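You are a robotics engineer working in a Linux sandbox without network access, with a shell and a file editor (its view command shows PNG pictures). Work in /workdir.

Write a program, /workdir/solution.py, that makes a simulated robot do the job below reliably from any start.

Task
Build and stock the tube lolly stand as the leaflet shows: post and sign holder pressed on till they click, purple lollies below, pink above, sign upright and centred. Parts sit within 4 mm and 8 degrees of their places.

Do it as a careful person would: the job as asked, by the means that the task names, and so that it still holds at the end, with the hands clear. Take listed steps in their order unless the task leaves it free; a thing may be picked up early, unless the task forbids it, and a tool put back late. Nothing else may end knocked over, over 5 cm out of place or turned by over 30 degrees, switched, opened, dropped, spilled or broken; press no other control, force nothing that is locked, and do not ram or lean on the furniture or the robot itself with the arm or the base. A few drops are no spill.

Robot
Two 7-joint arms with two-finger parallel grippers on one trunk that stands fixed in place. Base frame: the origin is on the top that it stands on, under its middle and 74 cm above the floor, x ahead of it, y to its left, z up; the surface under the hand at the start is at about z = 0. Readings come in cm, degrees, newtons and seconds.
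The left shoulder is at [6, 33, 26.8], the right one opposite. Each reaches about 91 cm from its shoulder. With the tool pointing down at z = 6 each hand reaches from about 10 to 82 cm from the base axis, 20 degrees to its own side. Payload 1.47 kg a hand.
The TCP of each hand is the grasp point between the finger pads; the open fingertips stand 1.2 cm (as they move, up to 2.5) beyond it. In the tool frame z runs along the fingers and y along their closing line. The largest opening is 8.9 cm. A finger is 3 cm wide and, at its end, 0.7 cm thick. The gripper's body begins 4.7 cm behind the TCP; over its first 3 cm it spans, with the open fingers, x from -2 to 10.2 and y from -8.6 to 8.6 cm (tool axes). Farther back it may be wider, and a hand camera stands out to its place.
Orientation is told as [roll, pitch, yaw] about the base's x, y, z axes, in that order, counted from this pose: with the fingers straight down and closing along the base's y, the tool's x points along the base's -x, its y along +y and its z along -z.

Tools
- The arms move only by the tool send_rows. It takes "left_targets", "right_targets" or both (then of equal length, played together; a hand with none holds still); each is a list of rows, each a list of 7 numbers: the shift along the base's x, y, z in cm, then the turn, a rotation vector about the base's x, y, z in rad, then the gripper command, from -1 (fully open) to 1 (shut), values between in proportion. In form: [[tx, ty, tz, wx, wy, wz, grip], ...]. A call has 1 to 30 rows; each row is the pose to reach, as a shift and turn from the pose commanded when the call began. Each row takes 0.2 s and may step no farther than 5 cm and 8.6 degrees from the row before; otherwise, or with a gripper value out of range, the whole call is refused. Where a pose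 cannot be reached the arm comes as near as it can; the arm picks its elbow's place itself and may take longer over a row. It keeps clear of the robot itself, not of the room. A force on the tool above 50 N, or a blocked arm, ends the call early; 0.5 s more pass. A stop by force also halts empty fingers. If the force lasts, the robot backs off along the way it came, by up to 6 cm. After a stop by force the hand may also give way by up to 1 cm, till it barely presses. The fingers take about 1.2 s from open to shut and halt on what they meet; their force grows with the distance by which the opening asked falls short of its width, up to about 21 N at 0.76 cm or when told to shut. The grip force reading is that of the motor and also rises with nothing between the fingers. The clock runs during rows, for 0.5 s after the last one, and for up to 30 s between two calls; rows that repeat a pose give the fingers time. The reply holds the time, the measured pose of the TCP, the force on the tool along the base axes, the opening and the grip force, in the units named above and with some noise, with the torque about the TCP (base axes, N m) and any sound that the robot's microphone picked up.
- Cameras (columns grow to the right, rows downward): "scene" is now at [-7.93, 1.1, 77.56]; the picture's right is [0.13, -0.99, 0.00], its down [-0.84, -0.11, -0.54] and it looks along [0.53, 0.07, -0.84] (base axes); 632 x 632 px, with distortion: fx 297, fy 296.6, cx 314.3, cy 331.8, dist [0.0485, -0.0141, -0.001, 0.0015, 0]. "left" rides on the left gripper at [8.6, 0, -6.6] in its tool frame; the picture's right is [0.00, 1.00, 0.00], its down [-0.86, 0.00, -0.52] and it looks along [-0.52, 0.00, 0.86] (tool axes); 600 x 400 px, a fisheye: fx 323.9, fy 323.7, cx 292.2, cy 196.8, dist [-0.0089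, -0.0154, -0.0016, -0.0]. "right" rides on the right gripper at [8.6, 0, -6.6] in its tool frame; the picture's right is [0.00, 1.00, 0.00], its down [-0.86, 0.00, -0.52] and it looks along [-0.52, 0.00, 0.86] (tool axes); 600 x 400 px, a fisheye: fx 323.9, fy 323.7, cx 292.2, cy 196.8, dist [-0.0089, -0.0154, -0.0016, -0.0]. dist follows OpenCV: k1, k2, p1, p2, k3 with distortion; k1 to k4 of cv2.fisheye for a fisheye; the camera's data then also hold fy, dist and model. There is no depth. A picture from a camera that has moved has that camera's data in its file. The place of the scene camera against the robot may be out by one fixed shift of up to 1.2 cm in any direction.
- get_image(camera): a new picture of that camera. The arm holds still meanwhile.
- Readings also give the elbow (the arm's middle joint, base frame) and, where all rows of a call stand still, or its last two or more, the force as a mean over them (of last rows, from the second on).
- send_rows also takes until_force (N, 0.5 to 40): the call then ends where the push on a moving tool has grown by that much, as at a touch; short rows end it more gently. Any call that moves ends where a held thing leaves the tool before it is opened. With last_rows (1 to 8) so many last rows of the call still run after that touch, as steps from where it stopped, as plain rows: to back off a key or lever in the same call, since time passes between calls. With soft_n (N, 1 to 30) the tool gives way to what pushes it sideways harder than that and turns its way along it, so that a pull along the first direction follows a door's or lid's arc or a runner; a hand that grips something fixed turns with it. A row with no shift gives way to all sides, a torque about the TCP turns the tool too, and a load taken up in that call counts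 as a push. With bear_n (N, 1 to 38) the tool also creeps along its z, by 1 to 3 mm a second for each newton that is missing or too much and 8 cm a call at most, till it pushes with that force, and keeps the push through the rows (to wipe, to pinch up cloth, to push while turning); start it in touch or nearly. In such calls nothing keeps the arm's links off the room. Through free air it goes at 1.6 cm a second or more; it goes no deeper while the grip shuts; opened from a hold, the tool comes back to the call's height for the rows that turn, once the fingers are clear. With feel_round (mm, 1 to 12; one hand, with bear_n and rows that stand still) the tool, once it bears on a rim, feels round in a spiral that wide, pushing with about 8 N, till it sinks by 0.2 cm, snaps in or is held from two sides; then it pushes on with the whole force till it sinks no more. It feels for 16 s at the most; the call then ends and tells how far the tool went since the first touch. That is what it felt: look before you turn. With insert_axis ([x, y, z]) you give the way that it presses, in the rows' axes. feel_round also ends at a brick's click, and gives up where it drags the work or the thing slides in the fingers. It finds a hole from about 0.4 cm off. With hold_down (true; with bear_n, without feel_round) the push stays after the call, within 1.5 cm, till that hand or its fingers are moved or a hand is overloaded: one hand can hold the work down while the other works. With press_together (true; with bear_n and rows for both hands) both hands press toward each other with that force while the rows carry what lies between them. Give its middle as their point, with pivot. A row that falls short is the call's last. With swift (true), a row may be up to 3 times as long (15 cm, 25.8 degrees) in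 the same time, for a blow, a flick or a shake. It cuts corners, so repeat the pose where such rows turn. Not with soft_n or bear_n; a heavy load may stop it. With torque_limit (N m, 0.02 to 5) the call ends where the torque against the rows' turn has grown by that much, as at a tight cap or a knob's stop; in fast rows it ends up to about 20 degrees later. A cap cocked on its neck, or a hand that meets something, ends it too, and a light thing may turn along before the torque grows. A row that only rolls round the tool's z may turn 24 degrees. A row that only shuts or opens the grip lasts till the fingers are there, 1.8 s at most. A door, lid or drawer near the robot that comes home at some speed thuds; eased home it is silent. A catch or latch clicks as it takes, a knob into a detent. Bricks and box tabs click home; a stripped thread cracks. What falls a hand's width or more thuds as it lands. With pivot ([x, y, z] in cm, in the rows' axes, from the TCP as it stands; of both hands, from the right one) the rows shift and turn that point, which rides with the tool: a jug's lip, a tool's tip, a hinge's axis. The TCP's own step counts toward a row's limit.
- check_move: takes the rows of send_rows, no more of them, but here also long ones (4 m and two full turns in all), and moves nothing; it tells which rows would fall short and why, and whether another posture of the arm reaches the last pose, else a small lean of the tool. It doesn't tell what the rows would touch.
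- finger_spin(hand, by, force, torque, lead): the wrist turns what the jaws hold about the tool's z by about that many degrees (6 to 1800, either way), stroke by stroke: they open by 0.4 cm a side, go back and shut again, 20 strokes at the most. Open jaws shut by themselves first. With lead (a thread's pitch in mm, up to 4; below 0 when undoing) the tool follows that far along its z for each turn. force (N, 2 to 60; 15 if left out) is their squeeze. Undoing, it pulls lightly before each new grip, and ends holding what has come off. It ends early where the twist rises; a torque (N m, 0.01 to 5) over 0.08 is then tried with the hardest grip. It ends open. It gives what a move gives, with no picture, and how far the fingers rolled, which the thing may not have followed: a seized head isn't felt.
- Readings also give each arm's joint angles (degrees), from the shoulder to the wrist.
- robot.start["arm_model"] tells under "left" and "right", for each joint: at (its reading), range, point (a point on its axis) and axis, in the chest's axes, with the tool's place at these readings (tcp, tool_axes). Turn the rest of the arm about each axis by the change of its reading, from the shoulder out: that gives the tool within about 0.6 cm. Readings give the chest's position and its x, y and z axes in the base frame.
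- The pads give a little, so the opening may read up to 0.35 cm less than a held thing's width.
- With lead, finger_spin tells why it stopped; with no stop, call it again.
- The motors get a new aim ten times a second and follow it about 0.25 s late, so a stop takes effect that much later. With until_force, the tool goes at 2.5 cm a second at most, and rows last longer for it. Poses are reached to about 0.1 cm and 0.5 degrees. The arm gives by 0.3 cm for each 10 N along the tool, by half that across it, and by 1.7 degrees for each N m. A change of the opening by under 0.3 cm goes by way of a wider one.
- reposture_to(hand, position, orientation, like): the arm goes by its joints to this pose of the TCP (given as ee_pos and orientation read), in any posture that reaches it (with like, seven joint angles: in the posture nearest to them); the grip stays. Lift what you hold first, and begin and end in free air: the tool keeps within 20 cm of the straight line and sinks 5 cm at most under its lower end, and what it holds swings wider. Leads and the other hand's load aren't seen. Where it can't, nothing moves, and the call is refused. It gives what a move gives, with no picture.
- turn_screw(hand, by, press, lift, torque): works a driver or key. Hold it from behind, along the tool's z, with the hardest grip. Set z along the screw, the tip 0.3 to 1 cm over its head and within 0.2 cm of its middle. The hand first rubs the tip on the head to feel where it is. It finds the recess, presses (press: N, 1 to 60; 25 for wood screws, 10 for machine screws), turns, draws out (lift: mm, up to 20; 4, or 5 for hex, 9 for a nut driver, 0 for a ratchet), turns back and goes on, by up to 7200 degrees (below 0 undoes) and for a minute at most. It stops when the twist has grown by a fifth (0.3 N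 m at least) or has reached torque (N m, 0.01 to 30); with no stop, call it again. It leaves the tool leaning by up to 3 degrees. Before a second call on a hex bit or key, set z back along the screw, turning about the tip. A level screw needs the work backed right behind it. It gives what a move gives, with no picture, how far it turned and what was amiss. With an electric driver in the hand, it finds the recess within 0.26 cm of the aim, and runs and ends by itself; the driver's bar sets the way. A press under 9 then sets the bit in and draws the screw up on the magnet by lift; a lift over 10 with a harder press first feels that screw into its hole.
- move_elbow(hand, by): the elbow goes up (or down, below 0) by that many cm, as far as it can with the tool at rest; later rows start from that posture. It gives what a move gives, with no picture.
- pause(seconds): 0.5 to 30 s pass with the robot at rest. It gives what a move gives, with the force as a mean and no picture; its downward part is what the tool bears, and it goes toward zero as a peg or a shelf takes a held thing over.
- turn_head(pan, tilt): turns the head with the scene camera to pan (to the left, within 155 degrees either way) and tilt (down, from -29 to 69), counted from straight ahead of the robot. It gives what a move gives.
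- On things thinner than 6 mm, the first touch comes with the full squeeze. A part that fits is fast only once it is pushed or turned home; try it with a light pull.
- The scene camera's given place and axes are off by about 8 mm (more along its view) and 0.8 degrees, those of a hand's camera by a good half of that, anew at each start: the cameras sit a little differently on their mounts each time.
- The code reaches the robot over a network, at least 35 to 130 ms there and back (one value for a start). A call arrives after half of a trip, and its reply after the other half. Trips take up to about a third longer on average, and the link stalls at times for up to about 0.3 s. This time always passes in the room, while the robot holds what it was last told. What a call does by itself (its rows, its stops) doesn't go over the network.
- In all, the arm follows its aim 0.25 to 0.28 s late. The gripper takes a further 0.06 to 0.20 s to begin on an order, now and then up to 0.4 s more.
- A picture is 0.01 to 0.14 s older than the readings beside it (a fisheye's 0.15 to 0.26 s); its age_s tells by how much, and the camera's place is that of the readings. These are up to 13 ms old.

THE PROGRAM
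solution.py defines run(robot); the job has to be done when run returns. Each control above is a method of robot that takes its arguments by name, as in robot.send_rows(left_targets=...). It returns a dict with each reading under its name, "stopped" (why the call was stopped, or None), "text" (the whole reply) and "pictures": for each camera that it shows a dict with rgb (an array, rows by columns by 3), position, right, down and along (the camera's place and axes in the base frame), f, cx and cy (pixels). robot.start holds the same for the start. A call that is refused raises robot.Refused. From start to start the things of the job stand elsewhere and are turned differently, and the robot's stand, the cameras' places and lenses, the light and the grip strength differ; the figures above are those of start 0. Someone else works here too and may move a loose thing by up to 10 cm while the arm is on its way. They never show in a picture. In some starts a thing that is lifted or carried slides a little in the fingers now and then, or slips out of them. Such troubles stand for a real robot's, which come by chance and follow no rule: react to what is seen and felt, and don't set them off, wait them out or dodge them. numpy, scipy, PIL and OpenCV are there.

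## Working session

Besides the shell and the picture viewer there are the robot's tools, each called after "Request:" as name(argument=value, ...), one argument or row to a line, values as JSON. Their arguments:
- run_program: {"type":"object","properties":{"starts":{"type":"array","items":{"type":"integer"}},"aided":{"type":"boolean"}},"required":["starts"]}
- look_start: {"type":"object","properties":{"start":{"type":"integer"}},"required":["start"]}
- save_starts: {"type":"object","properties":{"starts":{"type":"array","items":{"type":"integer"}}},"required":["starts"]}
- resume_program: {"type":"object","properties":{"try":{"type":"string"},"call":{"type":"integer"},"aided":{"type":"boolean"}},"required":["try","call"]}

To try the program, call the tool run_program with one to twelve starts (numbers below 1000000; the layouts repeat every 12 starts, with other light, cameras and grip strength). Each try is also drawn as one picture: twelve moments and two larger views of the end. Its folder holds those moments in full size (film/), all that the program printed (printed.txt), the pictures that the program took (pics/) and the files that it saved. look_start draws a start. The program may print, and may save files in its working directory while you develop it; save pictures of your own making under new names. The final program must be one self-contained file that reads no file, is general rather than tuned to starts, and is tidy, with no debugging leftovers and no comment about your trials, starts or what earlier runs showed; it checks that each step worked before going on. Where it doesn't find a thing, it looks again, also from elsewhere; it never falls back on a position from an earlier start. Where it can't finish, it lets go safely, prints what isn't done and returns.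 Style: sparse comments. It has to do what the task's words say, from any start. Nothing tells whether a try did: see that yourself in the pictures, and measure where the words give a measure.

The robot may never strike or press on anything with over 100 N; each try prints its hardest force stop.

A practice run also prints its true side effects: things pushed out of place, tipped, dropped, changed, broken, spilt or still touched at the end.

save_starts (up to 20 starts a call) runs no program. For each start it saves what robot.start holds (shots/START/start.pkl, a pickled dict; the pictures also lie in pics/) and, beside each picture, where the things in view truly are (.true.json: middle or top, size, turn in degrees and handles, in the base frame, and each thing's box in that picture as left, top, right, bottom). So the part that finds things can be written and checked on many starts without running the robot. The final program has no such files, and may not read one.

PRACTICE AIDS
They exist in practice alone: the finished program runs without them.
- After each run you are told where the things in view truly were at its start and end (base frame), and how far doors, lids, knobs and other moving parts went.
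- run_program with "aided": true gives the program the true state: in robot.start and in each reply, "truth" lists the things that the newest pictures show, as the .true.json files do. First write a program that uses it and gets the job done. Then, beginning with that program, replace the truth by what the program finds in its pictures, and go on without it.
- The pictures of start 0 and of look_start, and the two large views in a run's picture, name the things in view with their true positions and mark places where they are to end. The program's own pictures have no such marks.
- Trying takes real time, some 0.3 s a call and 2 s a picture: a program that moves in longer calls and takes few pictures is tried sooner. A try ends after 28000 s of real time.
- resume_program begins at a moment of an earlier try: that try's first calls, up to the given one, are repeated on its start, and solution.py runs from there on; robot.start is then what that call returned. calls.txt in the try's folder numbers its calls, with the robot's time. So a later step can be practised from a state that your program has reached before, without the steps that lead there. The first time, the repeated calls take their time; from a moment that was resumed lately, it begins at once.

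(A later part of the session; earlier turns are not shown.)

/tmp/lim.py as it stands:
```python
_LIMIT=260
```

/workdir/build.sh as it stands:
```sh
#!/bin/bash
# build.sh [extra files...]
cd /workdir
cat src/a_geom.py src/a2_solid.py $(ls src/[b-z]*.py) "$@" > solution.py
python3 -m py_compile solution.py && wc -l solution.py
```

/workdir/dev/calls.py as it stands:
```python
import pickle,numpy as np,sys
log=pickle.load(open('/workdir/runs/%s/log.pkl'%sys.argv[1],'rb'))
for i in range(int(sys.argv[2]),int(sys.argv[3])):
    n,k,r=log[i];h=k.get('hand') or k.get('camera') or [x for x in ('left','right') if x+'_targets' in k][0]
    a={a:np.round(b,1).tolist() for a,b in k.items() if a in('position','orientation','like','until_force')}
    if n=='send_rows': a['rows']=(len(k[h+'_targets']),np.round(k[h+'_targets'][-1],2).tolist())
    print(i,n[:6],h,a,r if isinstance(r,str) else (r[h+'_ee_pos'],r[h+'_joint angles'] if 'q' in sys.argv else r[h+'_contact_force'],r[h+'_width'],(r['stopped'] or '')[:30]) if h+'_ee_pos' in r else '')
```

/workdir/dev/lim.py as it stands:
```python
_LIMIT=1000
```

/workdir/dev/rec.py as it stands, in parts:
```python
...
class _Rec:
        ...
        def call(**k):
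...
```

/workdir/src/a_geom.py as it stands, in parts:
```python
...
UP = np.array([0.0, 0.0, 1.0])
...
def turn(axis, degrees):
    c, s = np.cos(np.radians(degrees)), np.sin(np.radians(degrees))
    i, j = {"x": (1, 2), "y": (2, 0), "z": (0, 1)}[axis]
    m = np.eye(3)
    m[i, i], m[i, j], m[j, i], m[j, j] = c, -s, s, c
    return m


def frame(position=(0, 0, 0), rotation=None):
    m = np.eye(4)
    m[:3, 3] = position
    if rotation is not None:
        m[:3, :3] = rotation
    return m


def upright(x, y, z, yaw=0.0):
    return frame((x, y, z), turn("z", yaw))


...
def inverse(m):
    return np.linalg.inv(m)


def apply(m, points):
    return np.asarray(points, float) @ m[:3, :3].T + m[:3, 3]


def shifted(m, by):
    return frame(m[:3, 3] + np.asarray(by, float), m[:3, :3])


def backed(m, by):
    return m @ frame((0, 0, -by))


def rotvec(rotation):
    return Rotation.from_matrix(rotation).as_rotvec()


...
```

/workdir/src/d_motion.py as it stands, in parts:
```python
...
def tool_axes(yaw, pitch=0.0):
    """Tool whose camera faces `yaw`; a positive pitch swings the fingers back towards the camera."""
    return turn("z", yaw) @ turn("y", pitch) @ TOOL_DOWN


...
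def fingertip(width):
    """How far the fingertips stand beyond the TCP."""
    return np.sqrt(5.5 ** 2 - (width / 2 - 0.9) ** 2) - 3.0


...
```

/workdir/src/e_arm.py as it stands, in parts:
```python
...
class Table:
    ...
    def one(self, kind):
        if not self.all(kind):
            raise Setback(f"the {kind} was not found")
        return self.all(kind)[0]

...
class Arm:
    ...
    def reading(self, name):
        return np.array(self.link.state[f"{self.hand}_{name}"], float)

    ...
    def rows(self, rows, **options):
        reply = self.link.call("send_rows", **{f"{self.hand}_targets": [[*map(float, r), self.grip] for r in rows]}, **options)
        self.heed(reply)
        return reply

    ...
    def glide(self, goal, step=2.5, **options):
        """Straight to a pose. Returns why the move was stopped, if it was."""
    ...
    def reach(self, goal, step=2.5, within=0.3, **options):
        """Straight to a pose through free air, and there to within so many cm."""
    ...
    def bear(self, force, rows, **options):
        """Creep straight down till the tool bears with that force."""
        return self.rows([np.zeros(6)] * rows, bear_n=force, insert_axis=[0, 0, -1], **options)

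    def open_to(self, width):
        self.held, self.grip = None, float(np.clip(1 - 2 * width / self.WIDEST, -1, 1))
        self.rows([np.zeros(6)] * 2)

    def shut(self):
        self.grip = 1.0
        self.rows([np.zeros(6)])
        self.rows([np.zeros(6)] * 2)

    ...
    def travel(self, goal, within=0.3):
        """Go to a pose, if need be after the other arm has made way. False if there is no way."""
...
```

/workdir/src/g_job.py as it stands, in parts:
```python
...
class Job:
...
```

Request:
resume_program(
  try="048_start131",
  call=402,
  aided=true,
)

```text
start 131: the program ran to its end; ended at 819 s after 52 calls; force stops 0; side effects: none; picture: runs/060_start131/film.png
truly, at the start (base frame, cm): weighted stand foot middle [35.3, 7.7, 1.9], turned -81.0 degrees; upper tier middle [14.6, 21.5, 1.2], turned 3.0 degrees; stand sign middle [23.2, -9.7, 5.1], turned -93.0 degrees; purple tube lolly middle [21.5, 40.1, 4.0], turned -33.0 degrees; purple tube lolly middle [34.6, 49.5, 4.0], turned -44.0 degrees; purple tube lolly middle [44.2, 20.9, 4.0], turned -128.0 degrees; purple tube lolly middle [33.1, 27.9, 4.0], turned -94.0 degrees; pink tube lolly middle [41.4, -16.4, 4.0], turned 129.0 degrees; pink tube lolly middle [41.4, -31.5, 4.4], turned -46.0 degrees; pink tube lolly middle [14.6, -19.5, 4.0], turned -55.0 degrees; pink tube lolly middle [29.7, -10.7, 4.0], turned 81.0 degrees; stand post middle [16.2, 9.1, 8.2], turned -84.0 degrees; sign holder middle [13.2, -10.4, 3.9], turned 172.0 degrees; leaflet middle [59.7, -1.0, 13.3], turned -94.0 degrees; sign rest middle [23.2, -9.7, 1.0], turned -93.0 degrees; grape lolly tray middle [33.0, 39.0, 1.1], turned -90.0 degrees
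truly, at the end (base frame, cm): weighted stand foot middle [35.4, 7.7, 1.9], turned -81.0 degrees; upper tier middle [35.4, 7.7, 13.8], turned -81.0 degrees; stand sign middle [34.2, -10.2, 0.2], turned -90.0 degrees; purple tube lolly middle [36.4, 1.1, 5.8], turned -99.0 degrees; purple tube lolly middle [28.8, 6.6, 5.8], turned 175.0 degrees; purple tube lolly middle [41.9, 8.7, 5.8], turned -134.0 degrees; purple tube lolly middle [34.4, 14.3, 5.8], turned -130.0 degrees; pink tube lolly middle [32.9, 4.4, 17.0], turned 138.0 degrees; pink tube lolly middle [32.1, 10.1, 17.0], turned -66.0 degrees; pink tube lolly middle [37.8, 11.0, 17.0], turned -16.0 degrees; pink tube lolly middle [38.7, 5.3, 17.0], turned 60.0 degrees; stand post middle [35.4, 7.7, 9.4], turned -81.0 degrees; sign holder middle [35.3, 7.7, 19.0], turned 99.0 degrees; strawberry lolly tray middle [36.4, -27.9, 1.1], turned -98.0 degrees; grape lolly tray middle [33.0, 39.0, 1.1], turned -90.0 degrees
[[ 0.03  0.02  1.   26.69]
 [ 1.   -0.01 -0.03 -8.41]
 [ 0.01  1.   -0.02  0.35]
 [ 0.    0.    0.    1.  ]]
True
before [([31.1, -8.5, 0.2], -92.0, 90)] tool [30.79 -9.49  3.27] w 4.96 F [-0.6  0.4 -0.5]
[[ 0.03 -0.    1.   26.6 ]
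 [ 1.    0.   -0.03 -8.34]
 [ 0.    1.    0.    0.15]
 [ 0.    0.    0.    1.  ]]
F [-1.9 -1.7  7. ] 0.31787115323085224
drag F [-1.   2.9  7.3]
drag F [-2.7  2.   7.4]
drag F [-3.   1.  11.2]
dragged [([34.6, -10.7, 0.2], -91.0, 90)] tool [ 34.36 -12.     5.16] w 4.95 F [-0.5  0.3  0.5]
F [-2.9 -2.3  8.1] 0.00787115323085219
table F [-1.3  4.4  6.7]
table F [-0.8  4.9  8.9]
[[  0.02   1.    -0.04  36.08]
 [  1.    -0.02   0.   -10.73]
 [ -0.    -0.04  -1.     2.99]
 [  0.     0.     0.     1.  ]]
down [([34.7, -10.7, 0.2], -91.0, 90)] tool [ 36.24 -10.75   2.01] w 7.04 F [-1.2 -1.6  5.4]
squeezed [([34.8, -10.6, 0.1], -91.0, 90)] tool [ 36.4  -10.64   2.23] w 5.97 F [ 2.3 -0.4  5.6]
rolled 9 [([34.7, -10.6, 0.2], -91.0, 90)] tool [ 36.14 -10.67   2.49] w 5.86 F [ 0.2 -0.7  2.1]
rolled 18 [([34.7, -10.6, 0.1], -91.0, 90)] tool [ 35.54 -10.61   2.82] w 5.88 F [-0.8 -0.8  5.2]
rolled 27 [([34.8, -10.6, 0.2], -91.0, 90)] tool [ 34.98 -10.65   3.11] w 5.88 F [-1.3  0.7  3.8]
rolled 36 [([34.9, -10.7, 0.2], -91.0, 90)] tool [ 34.5  -10.64   3.26] w 5.88 F [-2.  -0.7  2.7]
laid [([34.5, -10.6, 0.2], -91.0, 90)] tool [ 35.86 -10.6    4.75] w 6.99 F [-0.5  0.4 -1. ]
corner [([34.5, -10.6, 0.2], -91.0, 90)] tool [ 38.66 -15.89   2.44] w 4.6 F [-0.4 -0.2  0. ]
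corner shut [([34.2, -10.2, 0.2], -90.0, 90)] tool [ 38.68 -15.88   2.48] w 3.21 F [1.1 0.  1.2]
corner lifted [([34.2, -10.2, 0.2], -90.0, 90)] tool [ 38.65 -15.93   4.44] w 3.21 F [-1.1  0.1 -0.4]
Not done: sign, centring the sign
calls 53, real 36 s, cpu 0 s
```

```bash
cd /workdir && cat > /tmp/x3.py <<'E'

def _truth(a,tag):
    r=a.link.call('get_image',camera=a.hand)
    print(tag,[(t['centre'],t['yaw'],t['tilt']) for t in r.get('truth') or [] if t['name'] in('stand sign','strawberry lolly tray')],'tool',a.tool[:3,3],'w',a.width,'F',a.reading('contact_force'))
def _w(j):
    a=j.arms[1];s=j.table.one('sign');s.lost=True
    S=upright(31.1,-8.5,0.15,88)@frame(rotation=turn('x',90))@frame((0,0,-4.5))
    T=upright(36.4,-27.9,0,-8)
    G=T@upright(-2,6.88+0.3,0.15,180)@frame(rotation=turn('x',90))
    on=frame((0,0.15+fingertip(4),4.5),turn('x',-90)@tool_axes(-90))
    a.open_to(4)
    print(a.travel(backed(S@on,7)),a.joints);a.reach(backed(S@on,0.6),0.5)
    a.bear(5,8)
    a.glide(G@on,1.2,bear_n=5);a.glide(backed(a.tool,3));_truth(a,'dragged');print(apply(G,4.5*UP))
    w=3.0
    def tool(up,radius,steep,pitch,yaw,down=0,side=1,cam=0):
        return (G@frame((0,-0.15,0),turn('x',-up))@frame((0,0.12-down,radius),turn('x',up-steep)@turn('z',side*yaw)@turn('y',side*pitch))
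            @frame((side*1.5,w/2,fingertip(w)),tool_axes(cam)))
    a.open_to(w)
    P=tool(0,9.6,82,0,-6)
    print('corners',apply(inverse(G)@P,[(x,-w/2,fingertip(w)) for x in (-1.5,1.5)]),apply(inverse(G)@tool(0,9,82,30,0),[(x,-w/2,fingertip(w)) for x in (-1.5,1.5)]))
    print(a.travel(shifted(P,4*UP)),a.joints);a.reach(shifted(P,0.5*UP),0.5);a.reach(P,0.2,0.05);_truth(a,'down')
    path=[tool(0,r,82,0,-6) for r in (9.2,8.8,8.5)]
    for up in np.linspace(3,80,27):
        path.append(tool(up,np.interp(up,(0,50,80),(8.45,7.8,7.2)),82,np.interp(up,(9,27),(0,30)),np.interp(up,(20,32),(-6,0))))
    st=a.tool
    a.rows([np.r_[p[:3,3]-st[:3,3],rotvec(p[:3,:3]@st[:3,:3].T)] for p in path]);_truth(a,'raised')
    a.shut();_truth(a,'shut');a.glide(shifted(a.tool,4*UP));_truth(a,'lifted')
Job.work=_w
E
./build.sh /tmp/res.py dev/rec.py /tmp/x3.py
```

```text
2142 solution.py
```

Request:
resume_program(
  try="048_start131",
  call=402,
  aided=true,
)

```text
start 131: the program ran to its end; ended at 794 s after 27 calls; force stops 0; side effects: pressed on wallx+ with the arm or base; picture: runs/061_start131/film.png
truly, at the start (base frame, cm): weighted stand foot middle [35.3, 7.7, 1.9], turned -81.0 degrees; upper tier middle [14.6, 21.5, 1.2], turned 3.0 degrees; stand sign middle [23.2, -9.7, 5.1], turned -93.0 degrees; purple tube lolly middle [21.5, 40.1, 4.0], turned -33.0 degrees; purple tube lolly middle [34.6, 49.5, 4.0], turned -44.0 degrees; purple tube lolly middle [44.2, 20.9, 4.0], turned -128.0 degrees; purple tube lolly middle [33.1, 27.9, 4.0], turned -94.0 degrees; pink tube lolly middle [41.4, -16.4, 4.0], turned 129.0 degrees; pink tube lolly middle [41.4, -31.5, 4.4], turned -46.0 degrees; pink tube lolly middle [14.6, -19.5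, 4.0], turned -55.0 degrees; pink tube lolly middle [29.7, -10.7, 4.0], turned 81.0 degrees; stand post middle [16.2, 9.1, 8.2], turned -84.0 degrees; sign holder middle [13.2, -10.4, 3.9], turned 172.0 degrees; leaflet middle [59.7, -1.0, 13.3], turned -94.0 degrees; sign rest middle [23.2, -9.7, 1.0], turned -93.0 degrees; grape lolly tray middle [33.0, 39.0, 1.1], turned -90.0 degrees
truly, at the end (base frame, cm): weighted stand foot middle [35.4, 7.7, 1.9], turned -81.0 degrees; upper tier middle [35.4, 7.7, 13.8], turned -81.0 degrees; stand sign middle [33.8, -16.4, 0.2], turned -81.0 degrees; purple tube lolly middle [36.4, 1.1, 5.8], turned -99.0 degrees; purple tube lolly middle [28.8, 6.6, 5.8], turned 175.0 degrees; purple tube lolly middle [41.9, 8.7, 5.8], turned -134.0 degrees; purple tube lolly middle [34.4, 14.3, 5.8], turned -130.0 degrees; pink tube lolly middle [32.9, 4.4, 17.0], turned 138.0 degrees; pink tube lolly middle [32.1, 10.1, 17.0], turned -66.0 degrees; pink tube lolly middle [37.8, 11.0, 17.0], turned -16.0 degrees; pink tube lolly middle [38.7, 5.3, 17.0], turned 60.0 degrees; stand post middle [35.4, 7.7, 9.4], turned -81.0 degrees; sign holder middle [35.3, 7.7, 19.0], turned 99.0 degrees; strawberry lolly tray middle [36.4, -29.5, 1.1], turned -92.0 degrees; grape lolly tray middle [33.0, 39.0, 1.1], turned -90.0 degrees
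True [  41.2   -9.7    3.1  151.7    0.9   37.8 -134.5]
dragged [([33.1, -12.4, 0.2], -73.0, 90), ([36.4, -27.9, 1.1], -98.0, 0)] tool [ 35.83 -13.99   3.9 ] w 3.93 F [-0.5  0.5 -0.5]
[ 36.05 -16.06   0.15]
corners [[ 2.98 -0.07  9.91]
 [ 0.   -0.03  9.6 ]] [[ 2.6  -1.52  8.79]
 [-0.   -0.03  9.  ]]
True [ 36.5   0.4   2.1 145.6  -8.1  40.5  58.9]
down [([34.1, -15.0, 0.1], -80.0, 90), ([36.5, -29.2, 1.1], -94.0, 0)] tool [ 35.06 -11.67   2.89] w 3.12 F [-1.7  5.2 11.1]
raised [([33.8, -16.4, 0.2], -81.0, 90), ([36.4, -29.5, 1.1], -92.0, 0)] tool [ 32.67 -20.84   8.07] w 3.05 F [-1.1  0.3 -0.1]
shut [([33.8, -16.4, 0.2], -81.0, 90), ([36.4, -29.5, 1.1], -92.0, 0)] tool [ 32.77 -20.88   8.07] w 0.03 F [-1.   0.9 -0.8]
lifted [([33.8, -16.4, 0.2], -81.0, 90), ([36.4, -29.5, 1.1], -92.0, 0)] tool [ 32.65 -20.84  12.06] w 0.03 F [ 0.   0.  -0.3]
Not done: sign, centring the sign
calls 28, real 21 s, cpu 0 s
```

```bash
cd /workdir && cat runs/061_start131/dev.txt | cut -c1-300; python3 dev/calls.py 061_start131 1 22 q | cut -c1-250
```

```text
   6   [send_rows ['the right forearm leant on something, up to 167 N', 'hardest press of base, trunk or arm so far: 167 N', 'stopped in row 22 (right hand): the arm was blocked (forearm on something outside)']]
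   7   [send_rows ['the right forearm leant on something, up to 43 N', 'hardest press of base, trunk or arm so far: 167 N', 'stopped in row 2 (right hand): the arm was blocked (forearm on something outside)']]
   9   [send_rows ['hardest press of base, trunk or arm so far: 167 N']]
  10   [reposture_to ['hardest press of base, trunk or arm so far: 167 N']]
  11   [reposture_to ['hardest press of base, trunk or arm so far: 167 N']]
  12   [send_rows ['hardest press of base, trunk or arm so far: 167 N']]
  13   [send_rows ['hardest press of base, trunk or arm so far: 167 N']]
  14   [send_rows ['hardest press of base, trunk or arm so far: 167 N']]
  15   [send_rows ['hardest press of base, trunk or arm so far: 167 N']]
  16   [send_rows ['hardest press of base, trunk or arm so far: 167 N']]
  17   [send_rows ['hardest press of base, trunk or arm so far: 167 N']]
  19   [send_rows ['hardest press of base, trunk or arm so far: 167 N']]
  21   [send_rows ['hardest press of base, trunk or arm so far: 167 N']]
  22   [send_rows ['hardest press of base, trunk or arm so far: 167 N']]
  24   [send_rows ['hardest press of base, trunk or arm so far: 167 N']]
  26   [reposture_to ['hardest press of base, trunk or arm so far: 167 N']]
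  27   [send_rows ['hardest press of base, trunk or arm so far: 167 N']]
1 send_r right {'rows': (2, [0.0, 0.0, 0.0, 0.0, 0.0, 0.0, 0.1])} ([40.97, -32.97, 39.99], [0.4, -23.1, -0.3, 111.3, -0.1, 91.7, 0.3], 3.9, '')
2 repost right {'position': [31.1, -8.5, 13.7], 'orientation': [0.0, -0.0, -2.0], 'like': [44.3, -15.3, 0.0, 149.0, 0.0, 46.3, -133.7]} ([31.09, -8.44, 13.71], [41.4, -15.1, 3.1, 148.7, 0.9, 46.5, -134.3], 3.9, '')
3 send_r right {'until_force': 8, 'rows': (2, [0.01, -0.06, -4.02, 0.01, -0.0, -0.0, 0.1])} ([31.12, -8.52, 9.68], [41.2, -9.7, 3.1, 151.7, 0.9, 37.8, -134.5], 3.9, '')
4 send_r right {'rows': (13, [-0.02, 0.02, -6.39, -0.0, 0.0, -0.0, 0.1])} ([31.08, -8.57, 3.31], [40.8, 1.7, 3.4, 153.8, -0.1, 24.3, -133.7], 3.9, '')
5 send_r right {'rows': (8, [0.0, 0.0, 0.0, 0.0, 0.0, 0.0, 0.1])} ([31.15, -8.51, 2.71], [40.8, 3.0, 3.4, 153.7, -0.4, 23.1, -133.5], 3.98, '')
6 send_r right {'rows': (24, [4.9, -7.55, -0.02, -0.0, 0.0, 1.47, 0.1])} ([35.99, -14.17, 3.02], [-54.0, 32.4, 81.3, 148.5, -58.5, 42.0, -173.8], 3.93, 'stopped in row 22 (right hand)')
7 send_r right {'rows': (2, [-0.1, 0.11, 3.0, 0.0, 0.0, 0.0, 0.1])} ([35.83, -13.99, 3.9], [-56.4, 31.1, 84.7, 149.1, -56.4, 42.0, -175.3], 3.93, 'stopped in row 2 (right hand):')
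8 get_im right {} 
9 send_r right {'rows': (2, [0.0, 0.0, 0.0, 0.0, 0.0, 0.0, 0.33])} ([35.83, -14.0, 3.89], [-56.4, 31.1, 84.7, 149.1, -56.4, 42.0, -175.3], 3.01, '')
10 repost right {'position': [34.6, -19.2, 2.7], 'orientation': [-14.9, -17.6, -58.9], 'like': [-8.6, 10.4, 42.4, 145.2, -31.5, 48.6, -59.0]} ([34.62, -19.21, 2.73], [-7.2, 9.9, 40.9, 145.3, -30.9, 48.3, -59.6], 3.08, '')
11 repost right {'position': [35.0, -11.7, 14.7], 'orientation': [8.0, 0.8, 166.1], 'like': [39.2, -10.4, 0.0, 141.2, -6.6, 55.2, 57.2]} ([34.99, -11.7, 14.75], [37.5, -10.3, 1.8, 141.2, -6.4, 55.2, 57.1], 3.03, '')
12 send_r right {'until_force': 8, 'rows': (4, [-0.0, -0.04, -8.0, 0.0, 0.0, -0.0, 0.33])} ([34.97, -11.69, 6.72], [36.5, 0.4, 2.1, 145.6, -8.1, 40.5, 58.9], 3.03, '')
13 send_r right {'rows': (7, [0.02, -0.05, -3.47, -0.0, -0.01, -0.0, 0.33])} ([35.03, -11.76, 3.23], [36.3, 6.1, 1.9, 146.5, -10.6, 33.7, 61.8], 3.03, '')
14 send_r right {'rows': (3, [-0.04, 0.02, -0.48, 0.0, 0.0, 0.01, 0.33])} ([35.0, -11.7, 3.0], [36.3, 6.3, 1.9, 146.8, -10.8, 32.7, 61.4], 3.03, '')
15 send_r right {'rows': (2, [-0.01, -0.04, -0.25, -0.0, 0.01, -0.0, 0.33])} ([35.04, -11.58, 2.89], [36.0, 6.7, 2.1, 146.6, -9.8, 32.6, 60.3], 3.07, '')
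16 send_r right {'rows': (2, [-0.05, -0.16, -0.14, -0.01, -0.0, -0.0, 0.33])} ([35.05, -11.57, 2.86], [36.3, 6.8, 2.0, 146.5, -10.7, 32.7, 61.6], 3.12, '')
17 send_r right {'rows': (2, [-0.06, -0.17, -0.11, -0.0, 0.0, 0.0, 0.33])} ([35.06, -11.67, 2.89], [36.2, 6.7, 2.0, 146.6, -10.7, 32.7, 61.4], 3.12, '')
18 get_im right {} 
19 send_r right {'rows': (30, [-2.17, -8.65, 5.8, -0.1, -0.49, 0.17, 0.33])} ([32.67, -20.84, 8.07], [34.6, -24.1, -0.7, 172.0, -63.4, 29.4, 96.4], 3.05, '')
20 get_im right {} 
21 send_r right {'rows': (1, [0.0, 0.0, 0.0, 0.0, 0.0, 0.0, 1.0])} ([32.77, -20.88, 8.07], [34.4, -23.9, -0.8, 171.9, -63.6, 29.3, 96.4], 0.03, '')
```

View /workdir/runs/061_start131/film.png

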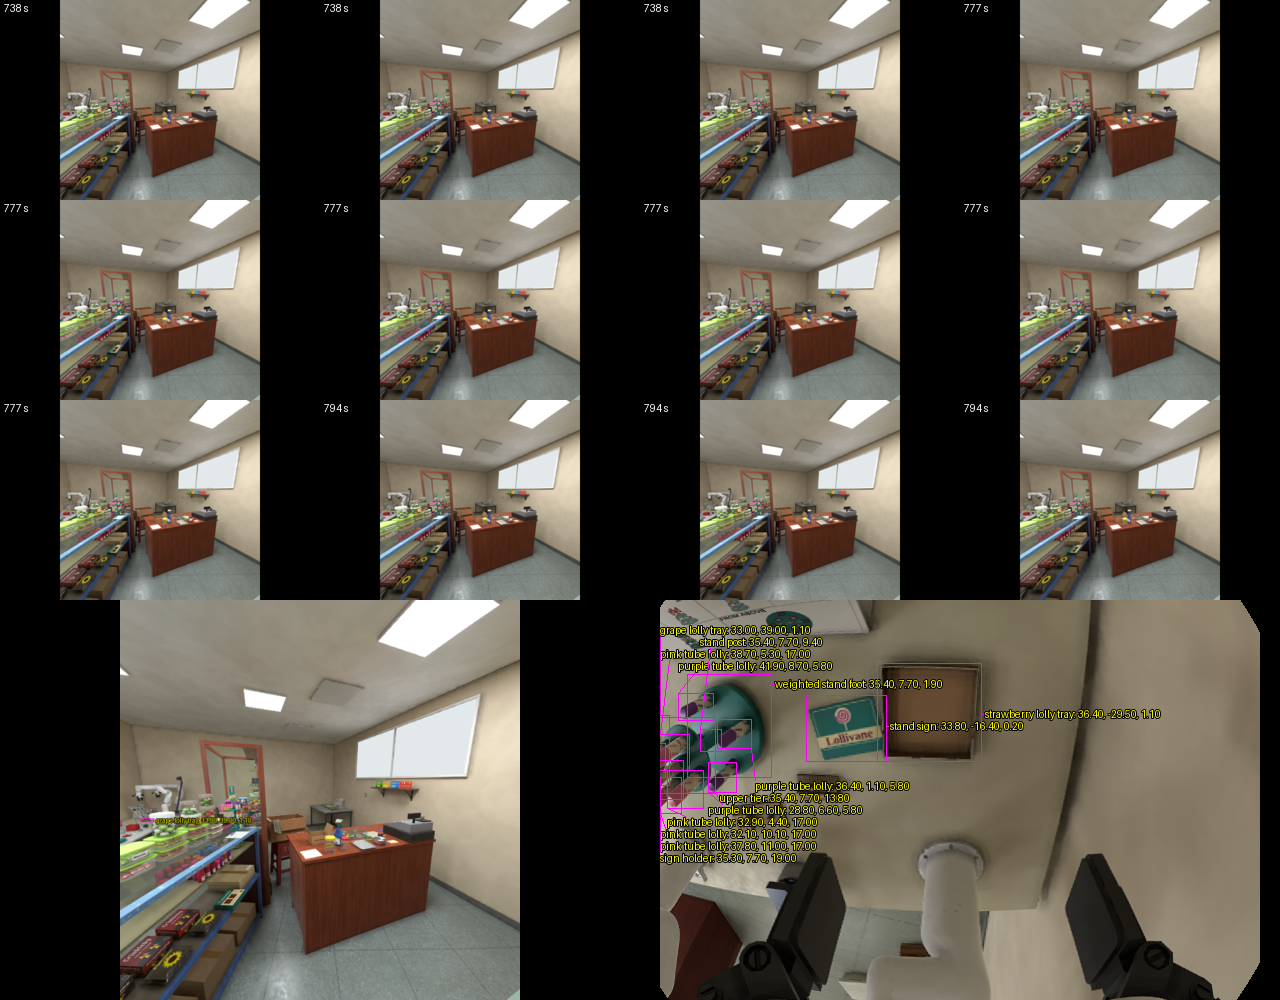

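```bash
cd /workdir
cp keep/src_v3/*.py src/; grep -n "edges" runs/048_start136/dev.txt | head -2 | cut -c1-120; grep -n "edges" runs/048_start132/dev.txt | head -2 | cut -c1-120; python3 dev/mkresume.py 048_start136 413 -56.5 61.5; echo "_LIMIT=400" > /tmp/lim.py; ./build.sh /tmp/res.py dev/rec.py /tmp/lim.py
```

```text
1:  57 STOCK 10 views; edges [-56.   61.5  66. ] [array([ 0.59,  0.4 , -0.24, -0.13, -0.31,  0.2 ]), array([ 0.06,  0.03
94: 413 STOCK 19 views; edges [-56.   61.5  66. ] 
1:  56 STOCK 10 views; edges [-51.5  66.5  66. ] [array([ 0.38, -0.01, -0.29,  0.04, -0.19,  0.18]), array([-0.11, -0.53
94: 399 STOCK 19 views; edges [-51.5  66.5  66. ] 
413 stock
2114 solution.py
```

Request:
resume_program(
  try="048_start136",
  call=413,
  aided=true,
)

```text
start 136: the program ran to its end; ended at 1651 s after 400 calls; force stops 0; side effects: none; picture: runs/062_start136/film.png
truly, at the start (base frame, cm): weighted stand foot middle [34.1, 5.9, 1.9], turned -92.0 degrees; upper tier middle [17.0, 18.2, 1.2], turned 78.0 degrees; stand sign middle [24.7, -12.5, 5.1], turned -104.0 degrees; purple tube lolly middle [30.1, 20.1, 4.0], turned -30.0 degrees; purple tube lolly middle [42.7, 18.6, 4.0], turned 75.0 degrees; purple tube lolly middle [22.9, 31.2, 4.0], turned 60.0 degrees; purple tube lolly middle [46.5, 34.2, 4.4], turned 64.0 degrees; pink tube lolly middle [37.9, -9.8, 4.0], turned 22.0 degrees; pink tube lolly middle [17.8, -15.4, 4.0], turned -168.0 degrees; pink tube lolly middle [6.3, -22.3, 4.0], turned -104.0 degrees; pink tube lolly middle [39.5, -16.0, 4.0], turned -118.0 degrees; stand post middle [17.0, 4.8, 8.2], turned -99.0 degrees; sign holder middle [47.1, -14.0, 3.9], turned -41.0 degrees; leaflet middle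 [61.6, -7.7, 13.3], turned -90.0 degrees; grape lolly tray middle [41.8, 32.3, 1.1], turned -84.0 degrees; sign rest middle [24.7, -12.5, 1.0], turned -104.0 degrees
truly, at the end (base frame, cm): weighted stand foot middle [34.1, 5.9, 1.9], turned -92.0 degrees; upper tier middle [34.1, 6.0, 13.8], turned 88.0 degrees; stand sign middle [21.0, -15.4, 1.7], turned 27.0 degrees; purple tube lolly middle [34.3, 12.5, 5.8], turned -33.0 degrees; purple tube lolly middle [33.9, -0.7, 5.8], turned 53.0 degrees; purple tube lolly middle [40.7, 5.8, 5.8], turned 28.0 degrees; purple tube lolly middle [27.5, 6.1, 5.8], turned 17.0 degrees; pink tube lolly middle [31.1, 3.2, 17.0], turned 67.0 degrees; pink tube lolly middle [31.2, 8.9, 17.0], turned 177.0 degrees; pink tube lolly middle [37.1, 8.8, 17.0], turned -175.0 degrees; pink tube lolly middle [36.9, 3.0, 17.0], turned 104.0 degrees; stand post middle [34.1, 5.9, 9.4], turned -92.0 degrees; sign holder middle [34.1, 6.0, 19.0], turned -92.0 degrees; strawberry lolly tray middle [33.0, -30.0, 1.1], turned -90.0 degrees
Setback: the sign slipped out of the fingers.
Setback: no way was found to grasp the sign part.
Setback: no way was found to grasp the sign part.
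Setback: no way was found to grasp the sign part.
Setback: no way was found to grasp the sign part.
Setback: no way was found to grasp the sign part.
Setback: no way was found to grasp the sign part.
Setback: no way was found to grasp the sign part.
Setback: no way was found to grasp the sign part.
Setback: no way was found to grasp the sign part.
RuntimeError: call limit
calls 401, real 480 s, cpu 43 s
```

```bash
cd /workdir && cut -c1-200 runs/062_start136/dev.txt | head -50; python3 dev/mkresume.py 048_start132 399 -51.5 66.5; ./build.sh /tmp/res.py dev/rec.py /tmp/lim.py
```

```text
  40 STOCK 15 views; edges [-56.5  61.5  66. ] 
  40       sign  [33.15  2.48 13.11] lean 5 err[-0.07  0.02  0.09 -0.58 -0.6 ]
  40       missing [] empty 1
  40 PICK sign left [33.15  2.48 13.11] lean 5 cost 4.3 pitch 15
  50    hover err[-0.06  0.1  -0.03 -0.14 -0.5 ] sup [0.6  0.75 0.48] n 635
  54   [send_rows ['heard: thud']]
  56   ! pick the sign slipped out of the fingers
 106 STOCK 19 views; edges [-56.5  61.5  66. ] 
 106       sign  [ 19.06 -11.37   1.11] lean 83 err[-0.03 -0.01 -0.01 -0.61  0.65]
 106       missing [] empty 1
 106 SHOVE False sign [ 19.06 -11.37   1.11] -> [ 19.06 -11.37   1.11]
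 146 STOCK 15 views; edges [-56.5  61.5  66. ] 
 146       sign  [ 19.06 -11.37   1.11] lean 83 err[-0.03 -0.01 -0.01 -0.61  0.65]
 146       missing [] empty 1
 146 SHOVE False sign [ 19.06 -11.37   1.11] -> [ 19.06 -11.37   1.11]
 178 STOCK 15 views; edges [-56.5  61.5  66. ] 
 178       sign  [ 19.06 -11.37   1.11] lean 83 err[-0.03 -0.01 -0.01 -0.61  0.65]
 178       missing [] empty 1
 178 SHOVE False sign [ 19.06 -11.37   1.11] -> [ 19.06 -11.37   1.11]
 216 STOCK 15 views; edges [-56.5  61.5  66. ] 
 216       sign  [ 19.06 -11.37   1.11] lean 83 err[-0.03 -0.01 -0.01 -0.61  0.65]
 216       missing [] empty 1
 216 SHOVE False sign [ 19.06 -11.37   1.11] -> [ 19.06 -11.37   1.11]
 248 STOCK 15 views; edges [-56.5  61.5  66. ] 
 248       sign  [ 19.06 -11.37   1.11] lean 83 err[-0.03 -0.01 -0.01 -0.61  0.65]
 248       missing [] empty 1
 248 SHOVE False sign [ 19.06 -11.37   1.11] -> [ 19.06 -11.37   1.11]
 286 STOCK 15 views; edges [-56.5  61.5  66. ] 
 286       sign  [ 19.06 -11.37   1.11] lean 83 err[-0.03 -0.01 -0.01 -0.61  0.65]
 286       missing [] empty 1
 286 SHOVE False sign [ 19.06 -11.37   1.11] -> [ 19.06 -11.37   1.11]
 324 STOCK 15 views; edges [-56.5  61.5  66. ] 
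 324       sign  [ 19.06 -11.37   1.11] lean 83 err[-0.03 -0.01 -0.01 -0.61  0.65]
 324       missing [] empty 1
 324 SHOVE False sign [ 19.06 -11.37   1.11] -> [ 19.06 -11.37   1.11]
 364 STOCK 15 views; edges [-56.5  61.5  66. ] 
 364       sign  [ 19.06 -11.37   1.11] lean 83 err[-0.03 -0.01 -0.01 -0.61  0.65]
 364       missing [] empty 1
 364 SHOVE False sign [ 19.06 -11.37   1.11] -> [ 19.06 -11.37   1.11]
 396 STOCK 15 views; edges [-56.5  61.5  66. ] 
 396       sign  [ 19.06 -11.37   1.11] lean 83 err[-0.03 -0.01 -0.01 -0.61  0.65]
 396       missing [] empty 1
 396 SHOVE False sign [ 19.06 -11.37   1.11] -> [ 19.06 -11.37   1.11]
 400 Traceback (most recent call last):
  File "solution.py", line 2105, in run
    try: _run(REC)
         ~~~~^^^^^
  File "solution.py", line 2011, in run
    job.work()
    ~~~~~~~~^^
399 stock
2114 solution.py
```

```bash
cd /workdir && python3 dev/calls.py 062_start136 46 58 | cut -c1-220; ls runs/062_start136/film | head -20; grep -h "slipped" runs/0[3-5]*/printed.txt | sort | uniq -c; for r in runs/0*/; do if grep -q "sign slipped" $r/printed.txt 2>/dev/null && ! grep -q "DROP sign" $r/dev.txt 2>/dev/null; then echo $r $(tail -2 $r/printed.txt | cut -c1-80); fi; done
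```

```text
46 send_r left {'until_force': 8, 'rows': (3, [5.89, 1.27, -1.59, -0.0, 0.0, 0.0, 0.57])} ([32.65, -3.8, 28.34], [-1.4, -0.5, 0.0], 1.91, '')
47 get_im left {} 
48 check_ left {} 
49 send_r left {'rows': (2, [0.17, 0.81, -2.94, -0.0, -0.01, 0.01, 0.57])} ([32.8, -3.03, 25.36], [-0.2, 0.0, 0.3], 1.91, '')
50 send_r left {'until_force': 4, 'rows': (8, [0.22, 1.14, -3.81, -0.0, 0.0, 0.0, 0.57])} ([33.04, -1.89, 21.48], [-0.2, 0.7, 0.0], 1.91, '')
51 send_r left {'rows': (1, [0.0, 0.0, 0.0, 0.0, 0.0, 0.0, 1.0])} ([33.08, -1.95, 21.5], [0.3, 0.1, -0.4], 0.27, '')
52 send_r left {'rows': (2, [0.0, 0.0, 0.0, 0.0, 0.0, 0.0, 1.0])} ([33.08, -1.95, 21.5], [0.3, -0.1, 0.2], 0.27, '')
53 send_r left {'until_force': 10, 'rows': (7, [0.0, 0.0, 3.5, 0.0, 0.0, 0.0, 1.0])} ([33.07, -1.94, 25.09], [-0.9, 0.6, 0.6], 0.0, '')
54 send_r left {'rows': (2, [0.0, 0.0, 0.0, 0.0, 0.0, 0.0, 0.71])} ([33.08, -1.94, 25.06], [-1.0, 0.6, 0.1], 1.29, '')
55 send_r left {'rows': (2, [0.0, 0.0, 0.0, 0.0, 0.0, 0.0, 0.57])} ([33.08, -1.94, 25.06], [0.4, -1.1, -0.5], 1.89, '')
56 send_r left {'rows': (2, [-0.41, -1.86, 3.22, 0.0, 0.0, 0.0, 0.57])} ([32.61, -3.87, 28.12], [-0.3, -0.1, 0.6], 1.89, '')
57 repost left {'position': [41.0, 33.0, 40.0], 'orientation': [0.0, 0.0, 180.0], 'like': [-0.0, -22.9, 0.0, 111.1, -0.0, 91.8, -0.0]} ([41.0, 33.04, 39.93], [-0.4, -0.4, 0.3], 1.89, '')
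00_0s.png
01_58s.png
02_108s.png
03_188s.png
04_266s.png
05_408s.png
06_564s.png
07_814s.png
08_958s.png
09_1181s.png
10_1383s.png
11_1651s.png
      1 Could not clear the left hand, as the post slipped out of the fingers.
      1 Could not clear the left hand, as the purple slipped out of the fingers.
      8 Setback: the holder slipped out of the fingers.
     18 Setback: the pink slipped out of the fingers.
      8 Setback: the post slipped out of the fingers.
     36 Setback: the purple slipped out of the fingers.
     11 Setback: the sign slipped out of the fingers.
      4 Setback: the tier slipped out of the fingers.
runs/062_start136/ RuntimeError: call limit calls 401, real 480 s, cpu 43 s
```

Request:
resume_program(
  try="048_start132",
  call=399,
  aided=true,
)

```text
start 132: the program ran to its end; ended at 1044 s after 156 calls; force stops 0; side effects: none; picture: runs/063_start132/film.png
truly, at the start (base frame, cm): weighted stand foot middle [36.8, -4.1, 1.9], turned 82.0 degrees; upper tier middle [35.0, 17.2, 1.2], turned 46.0 degrees; stand sign middle [20.5, -8.8, 5.1], turned -68.0 degrees; purple tube lolly middle [30.7, 51.3, 4.0], turned -66.0 degrees; purple tube lolly middle [48.6, 39.6, 4.0], turned -71.0 degrees; purple tube lolly middle [22.3, 19.3, 4.0], turned 115.0 degrees; purple tube lolly middle [46.8, 28.1, 4.0], turned 18.0 degrees; pink tube lolly middle [14.6, -18.0, 4.0], turned 124.0 degrees; pink tube lolly middle [31.0, -16.5, 4.0], turned 3.0 degrees; pink tube lolly middle [20.2, -16.9, 4.0], turned 93.0 degrees; pink tube lolly middle [37.7, -36.1, 4.0], turned -101.0 degrees; stand post middle [19.4, 11.4, 8.2], turned -108.0 degrees; sign holder middle [3.4, 17.2, 3.9], turned -92.0 degrees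; leaflet middle [59.6, 10.8, 13.3], turned -90.0 degrees; grape lolly tray middle [33.0, 39.0, 1.1], turned -90.0 degrees; parts block middle [18.4, 8.1, 1.3], turned -108.0 degrees
truly, at the end (base frame, cm): weighted stand foot middle [36.8, -4.1, 1.9], turned 82.0 degrees; upper tier middle [36.8, -4.2, 13.8], turned -98.0 degrees; stand sign middle [37.0, -4.2, 25.8], turned 82.0 degrees; purple tube lolly middle [30.2, -3.2, 5.8], turned -149.0 degrees; purple tube lolly middle [37.8, 2.4, 5.8], turned -124.0 degrees; purple tube lolly middle [35.9, -10.6, 5.8], turned 121.0 degrees; purple tube lolly middle [43.4, -5.1, 5.8], turned 26.0 degrees; pink tube lolly middle [34.3, -0.9, 17.0], turned 71.0 degrees; pink tube lolly middle [39.3, -7.4, 17.0], turned 25.0 degrees; pink tube lolly middle [33.5, -6.7, 17.0], turned -125.0 degrees; pink tube lolly middle [40.0, -1.7, 17.0], turned -79.0 degrees; stand post middle [36.8, -4.1, 9.4], turned -98.0 degrees; sign holder middle [36.9, -4.1, 19.0], turned -98.0 degrees; grape lolly tray middle [33.0, 39.0, 1.1], turned -90.0 degrees; strawberry lolly tray middle [33.0, -25.0, 1.1], turned -90.0 degrees; leaflet middle [59.6, 10.8, 13.3], turned -90.0 degrees
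Setback: the sign part is not where it was.
The stand is built and stocked.
calls 157, real 170 s, cpu 14 s
```

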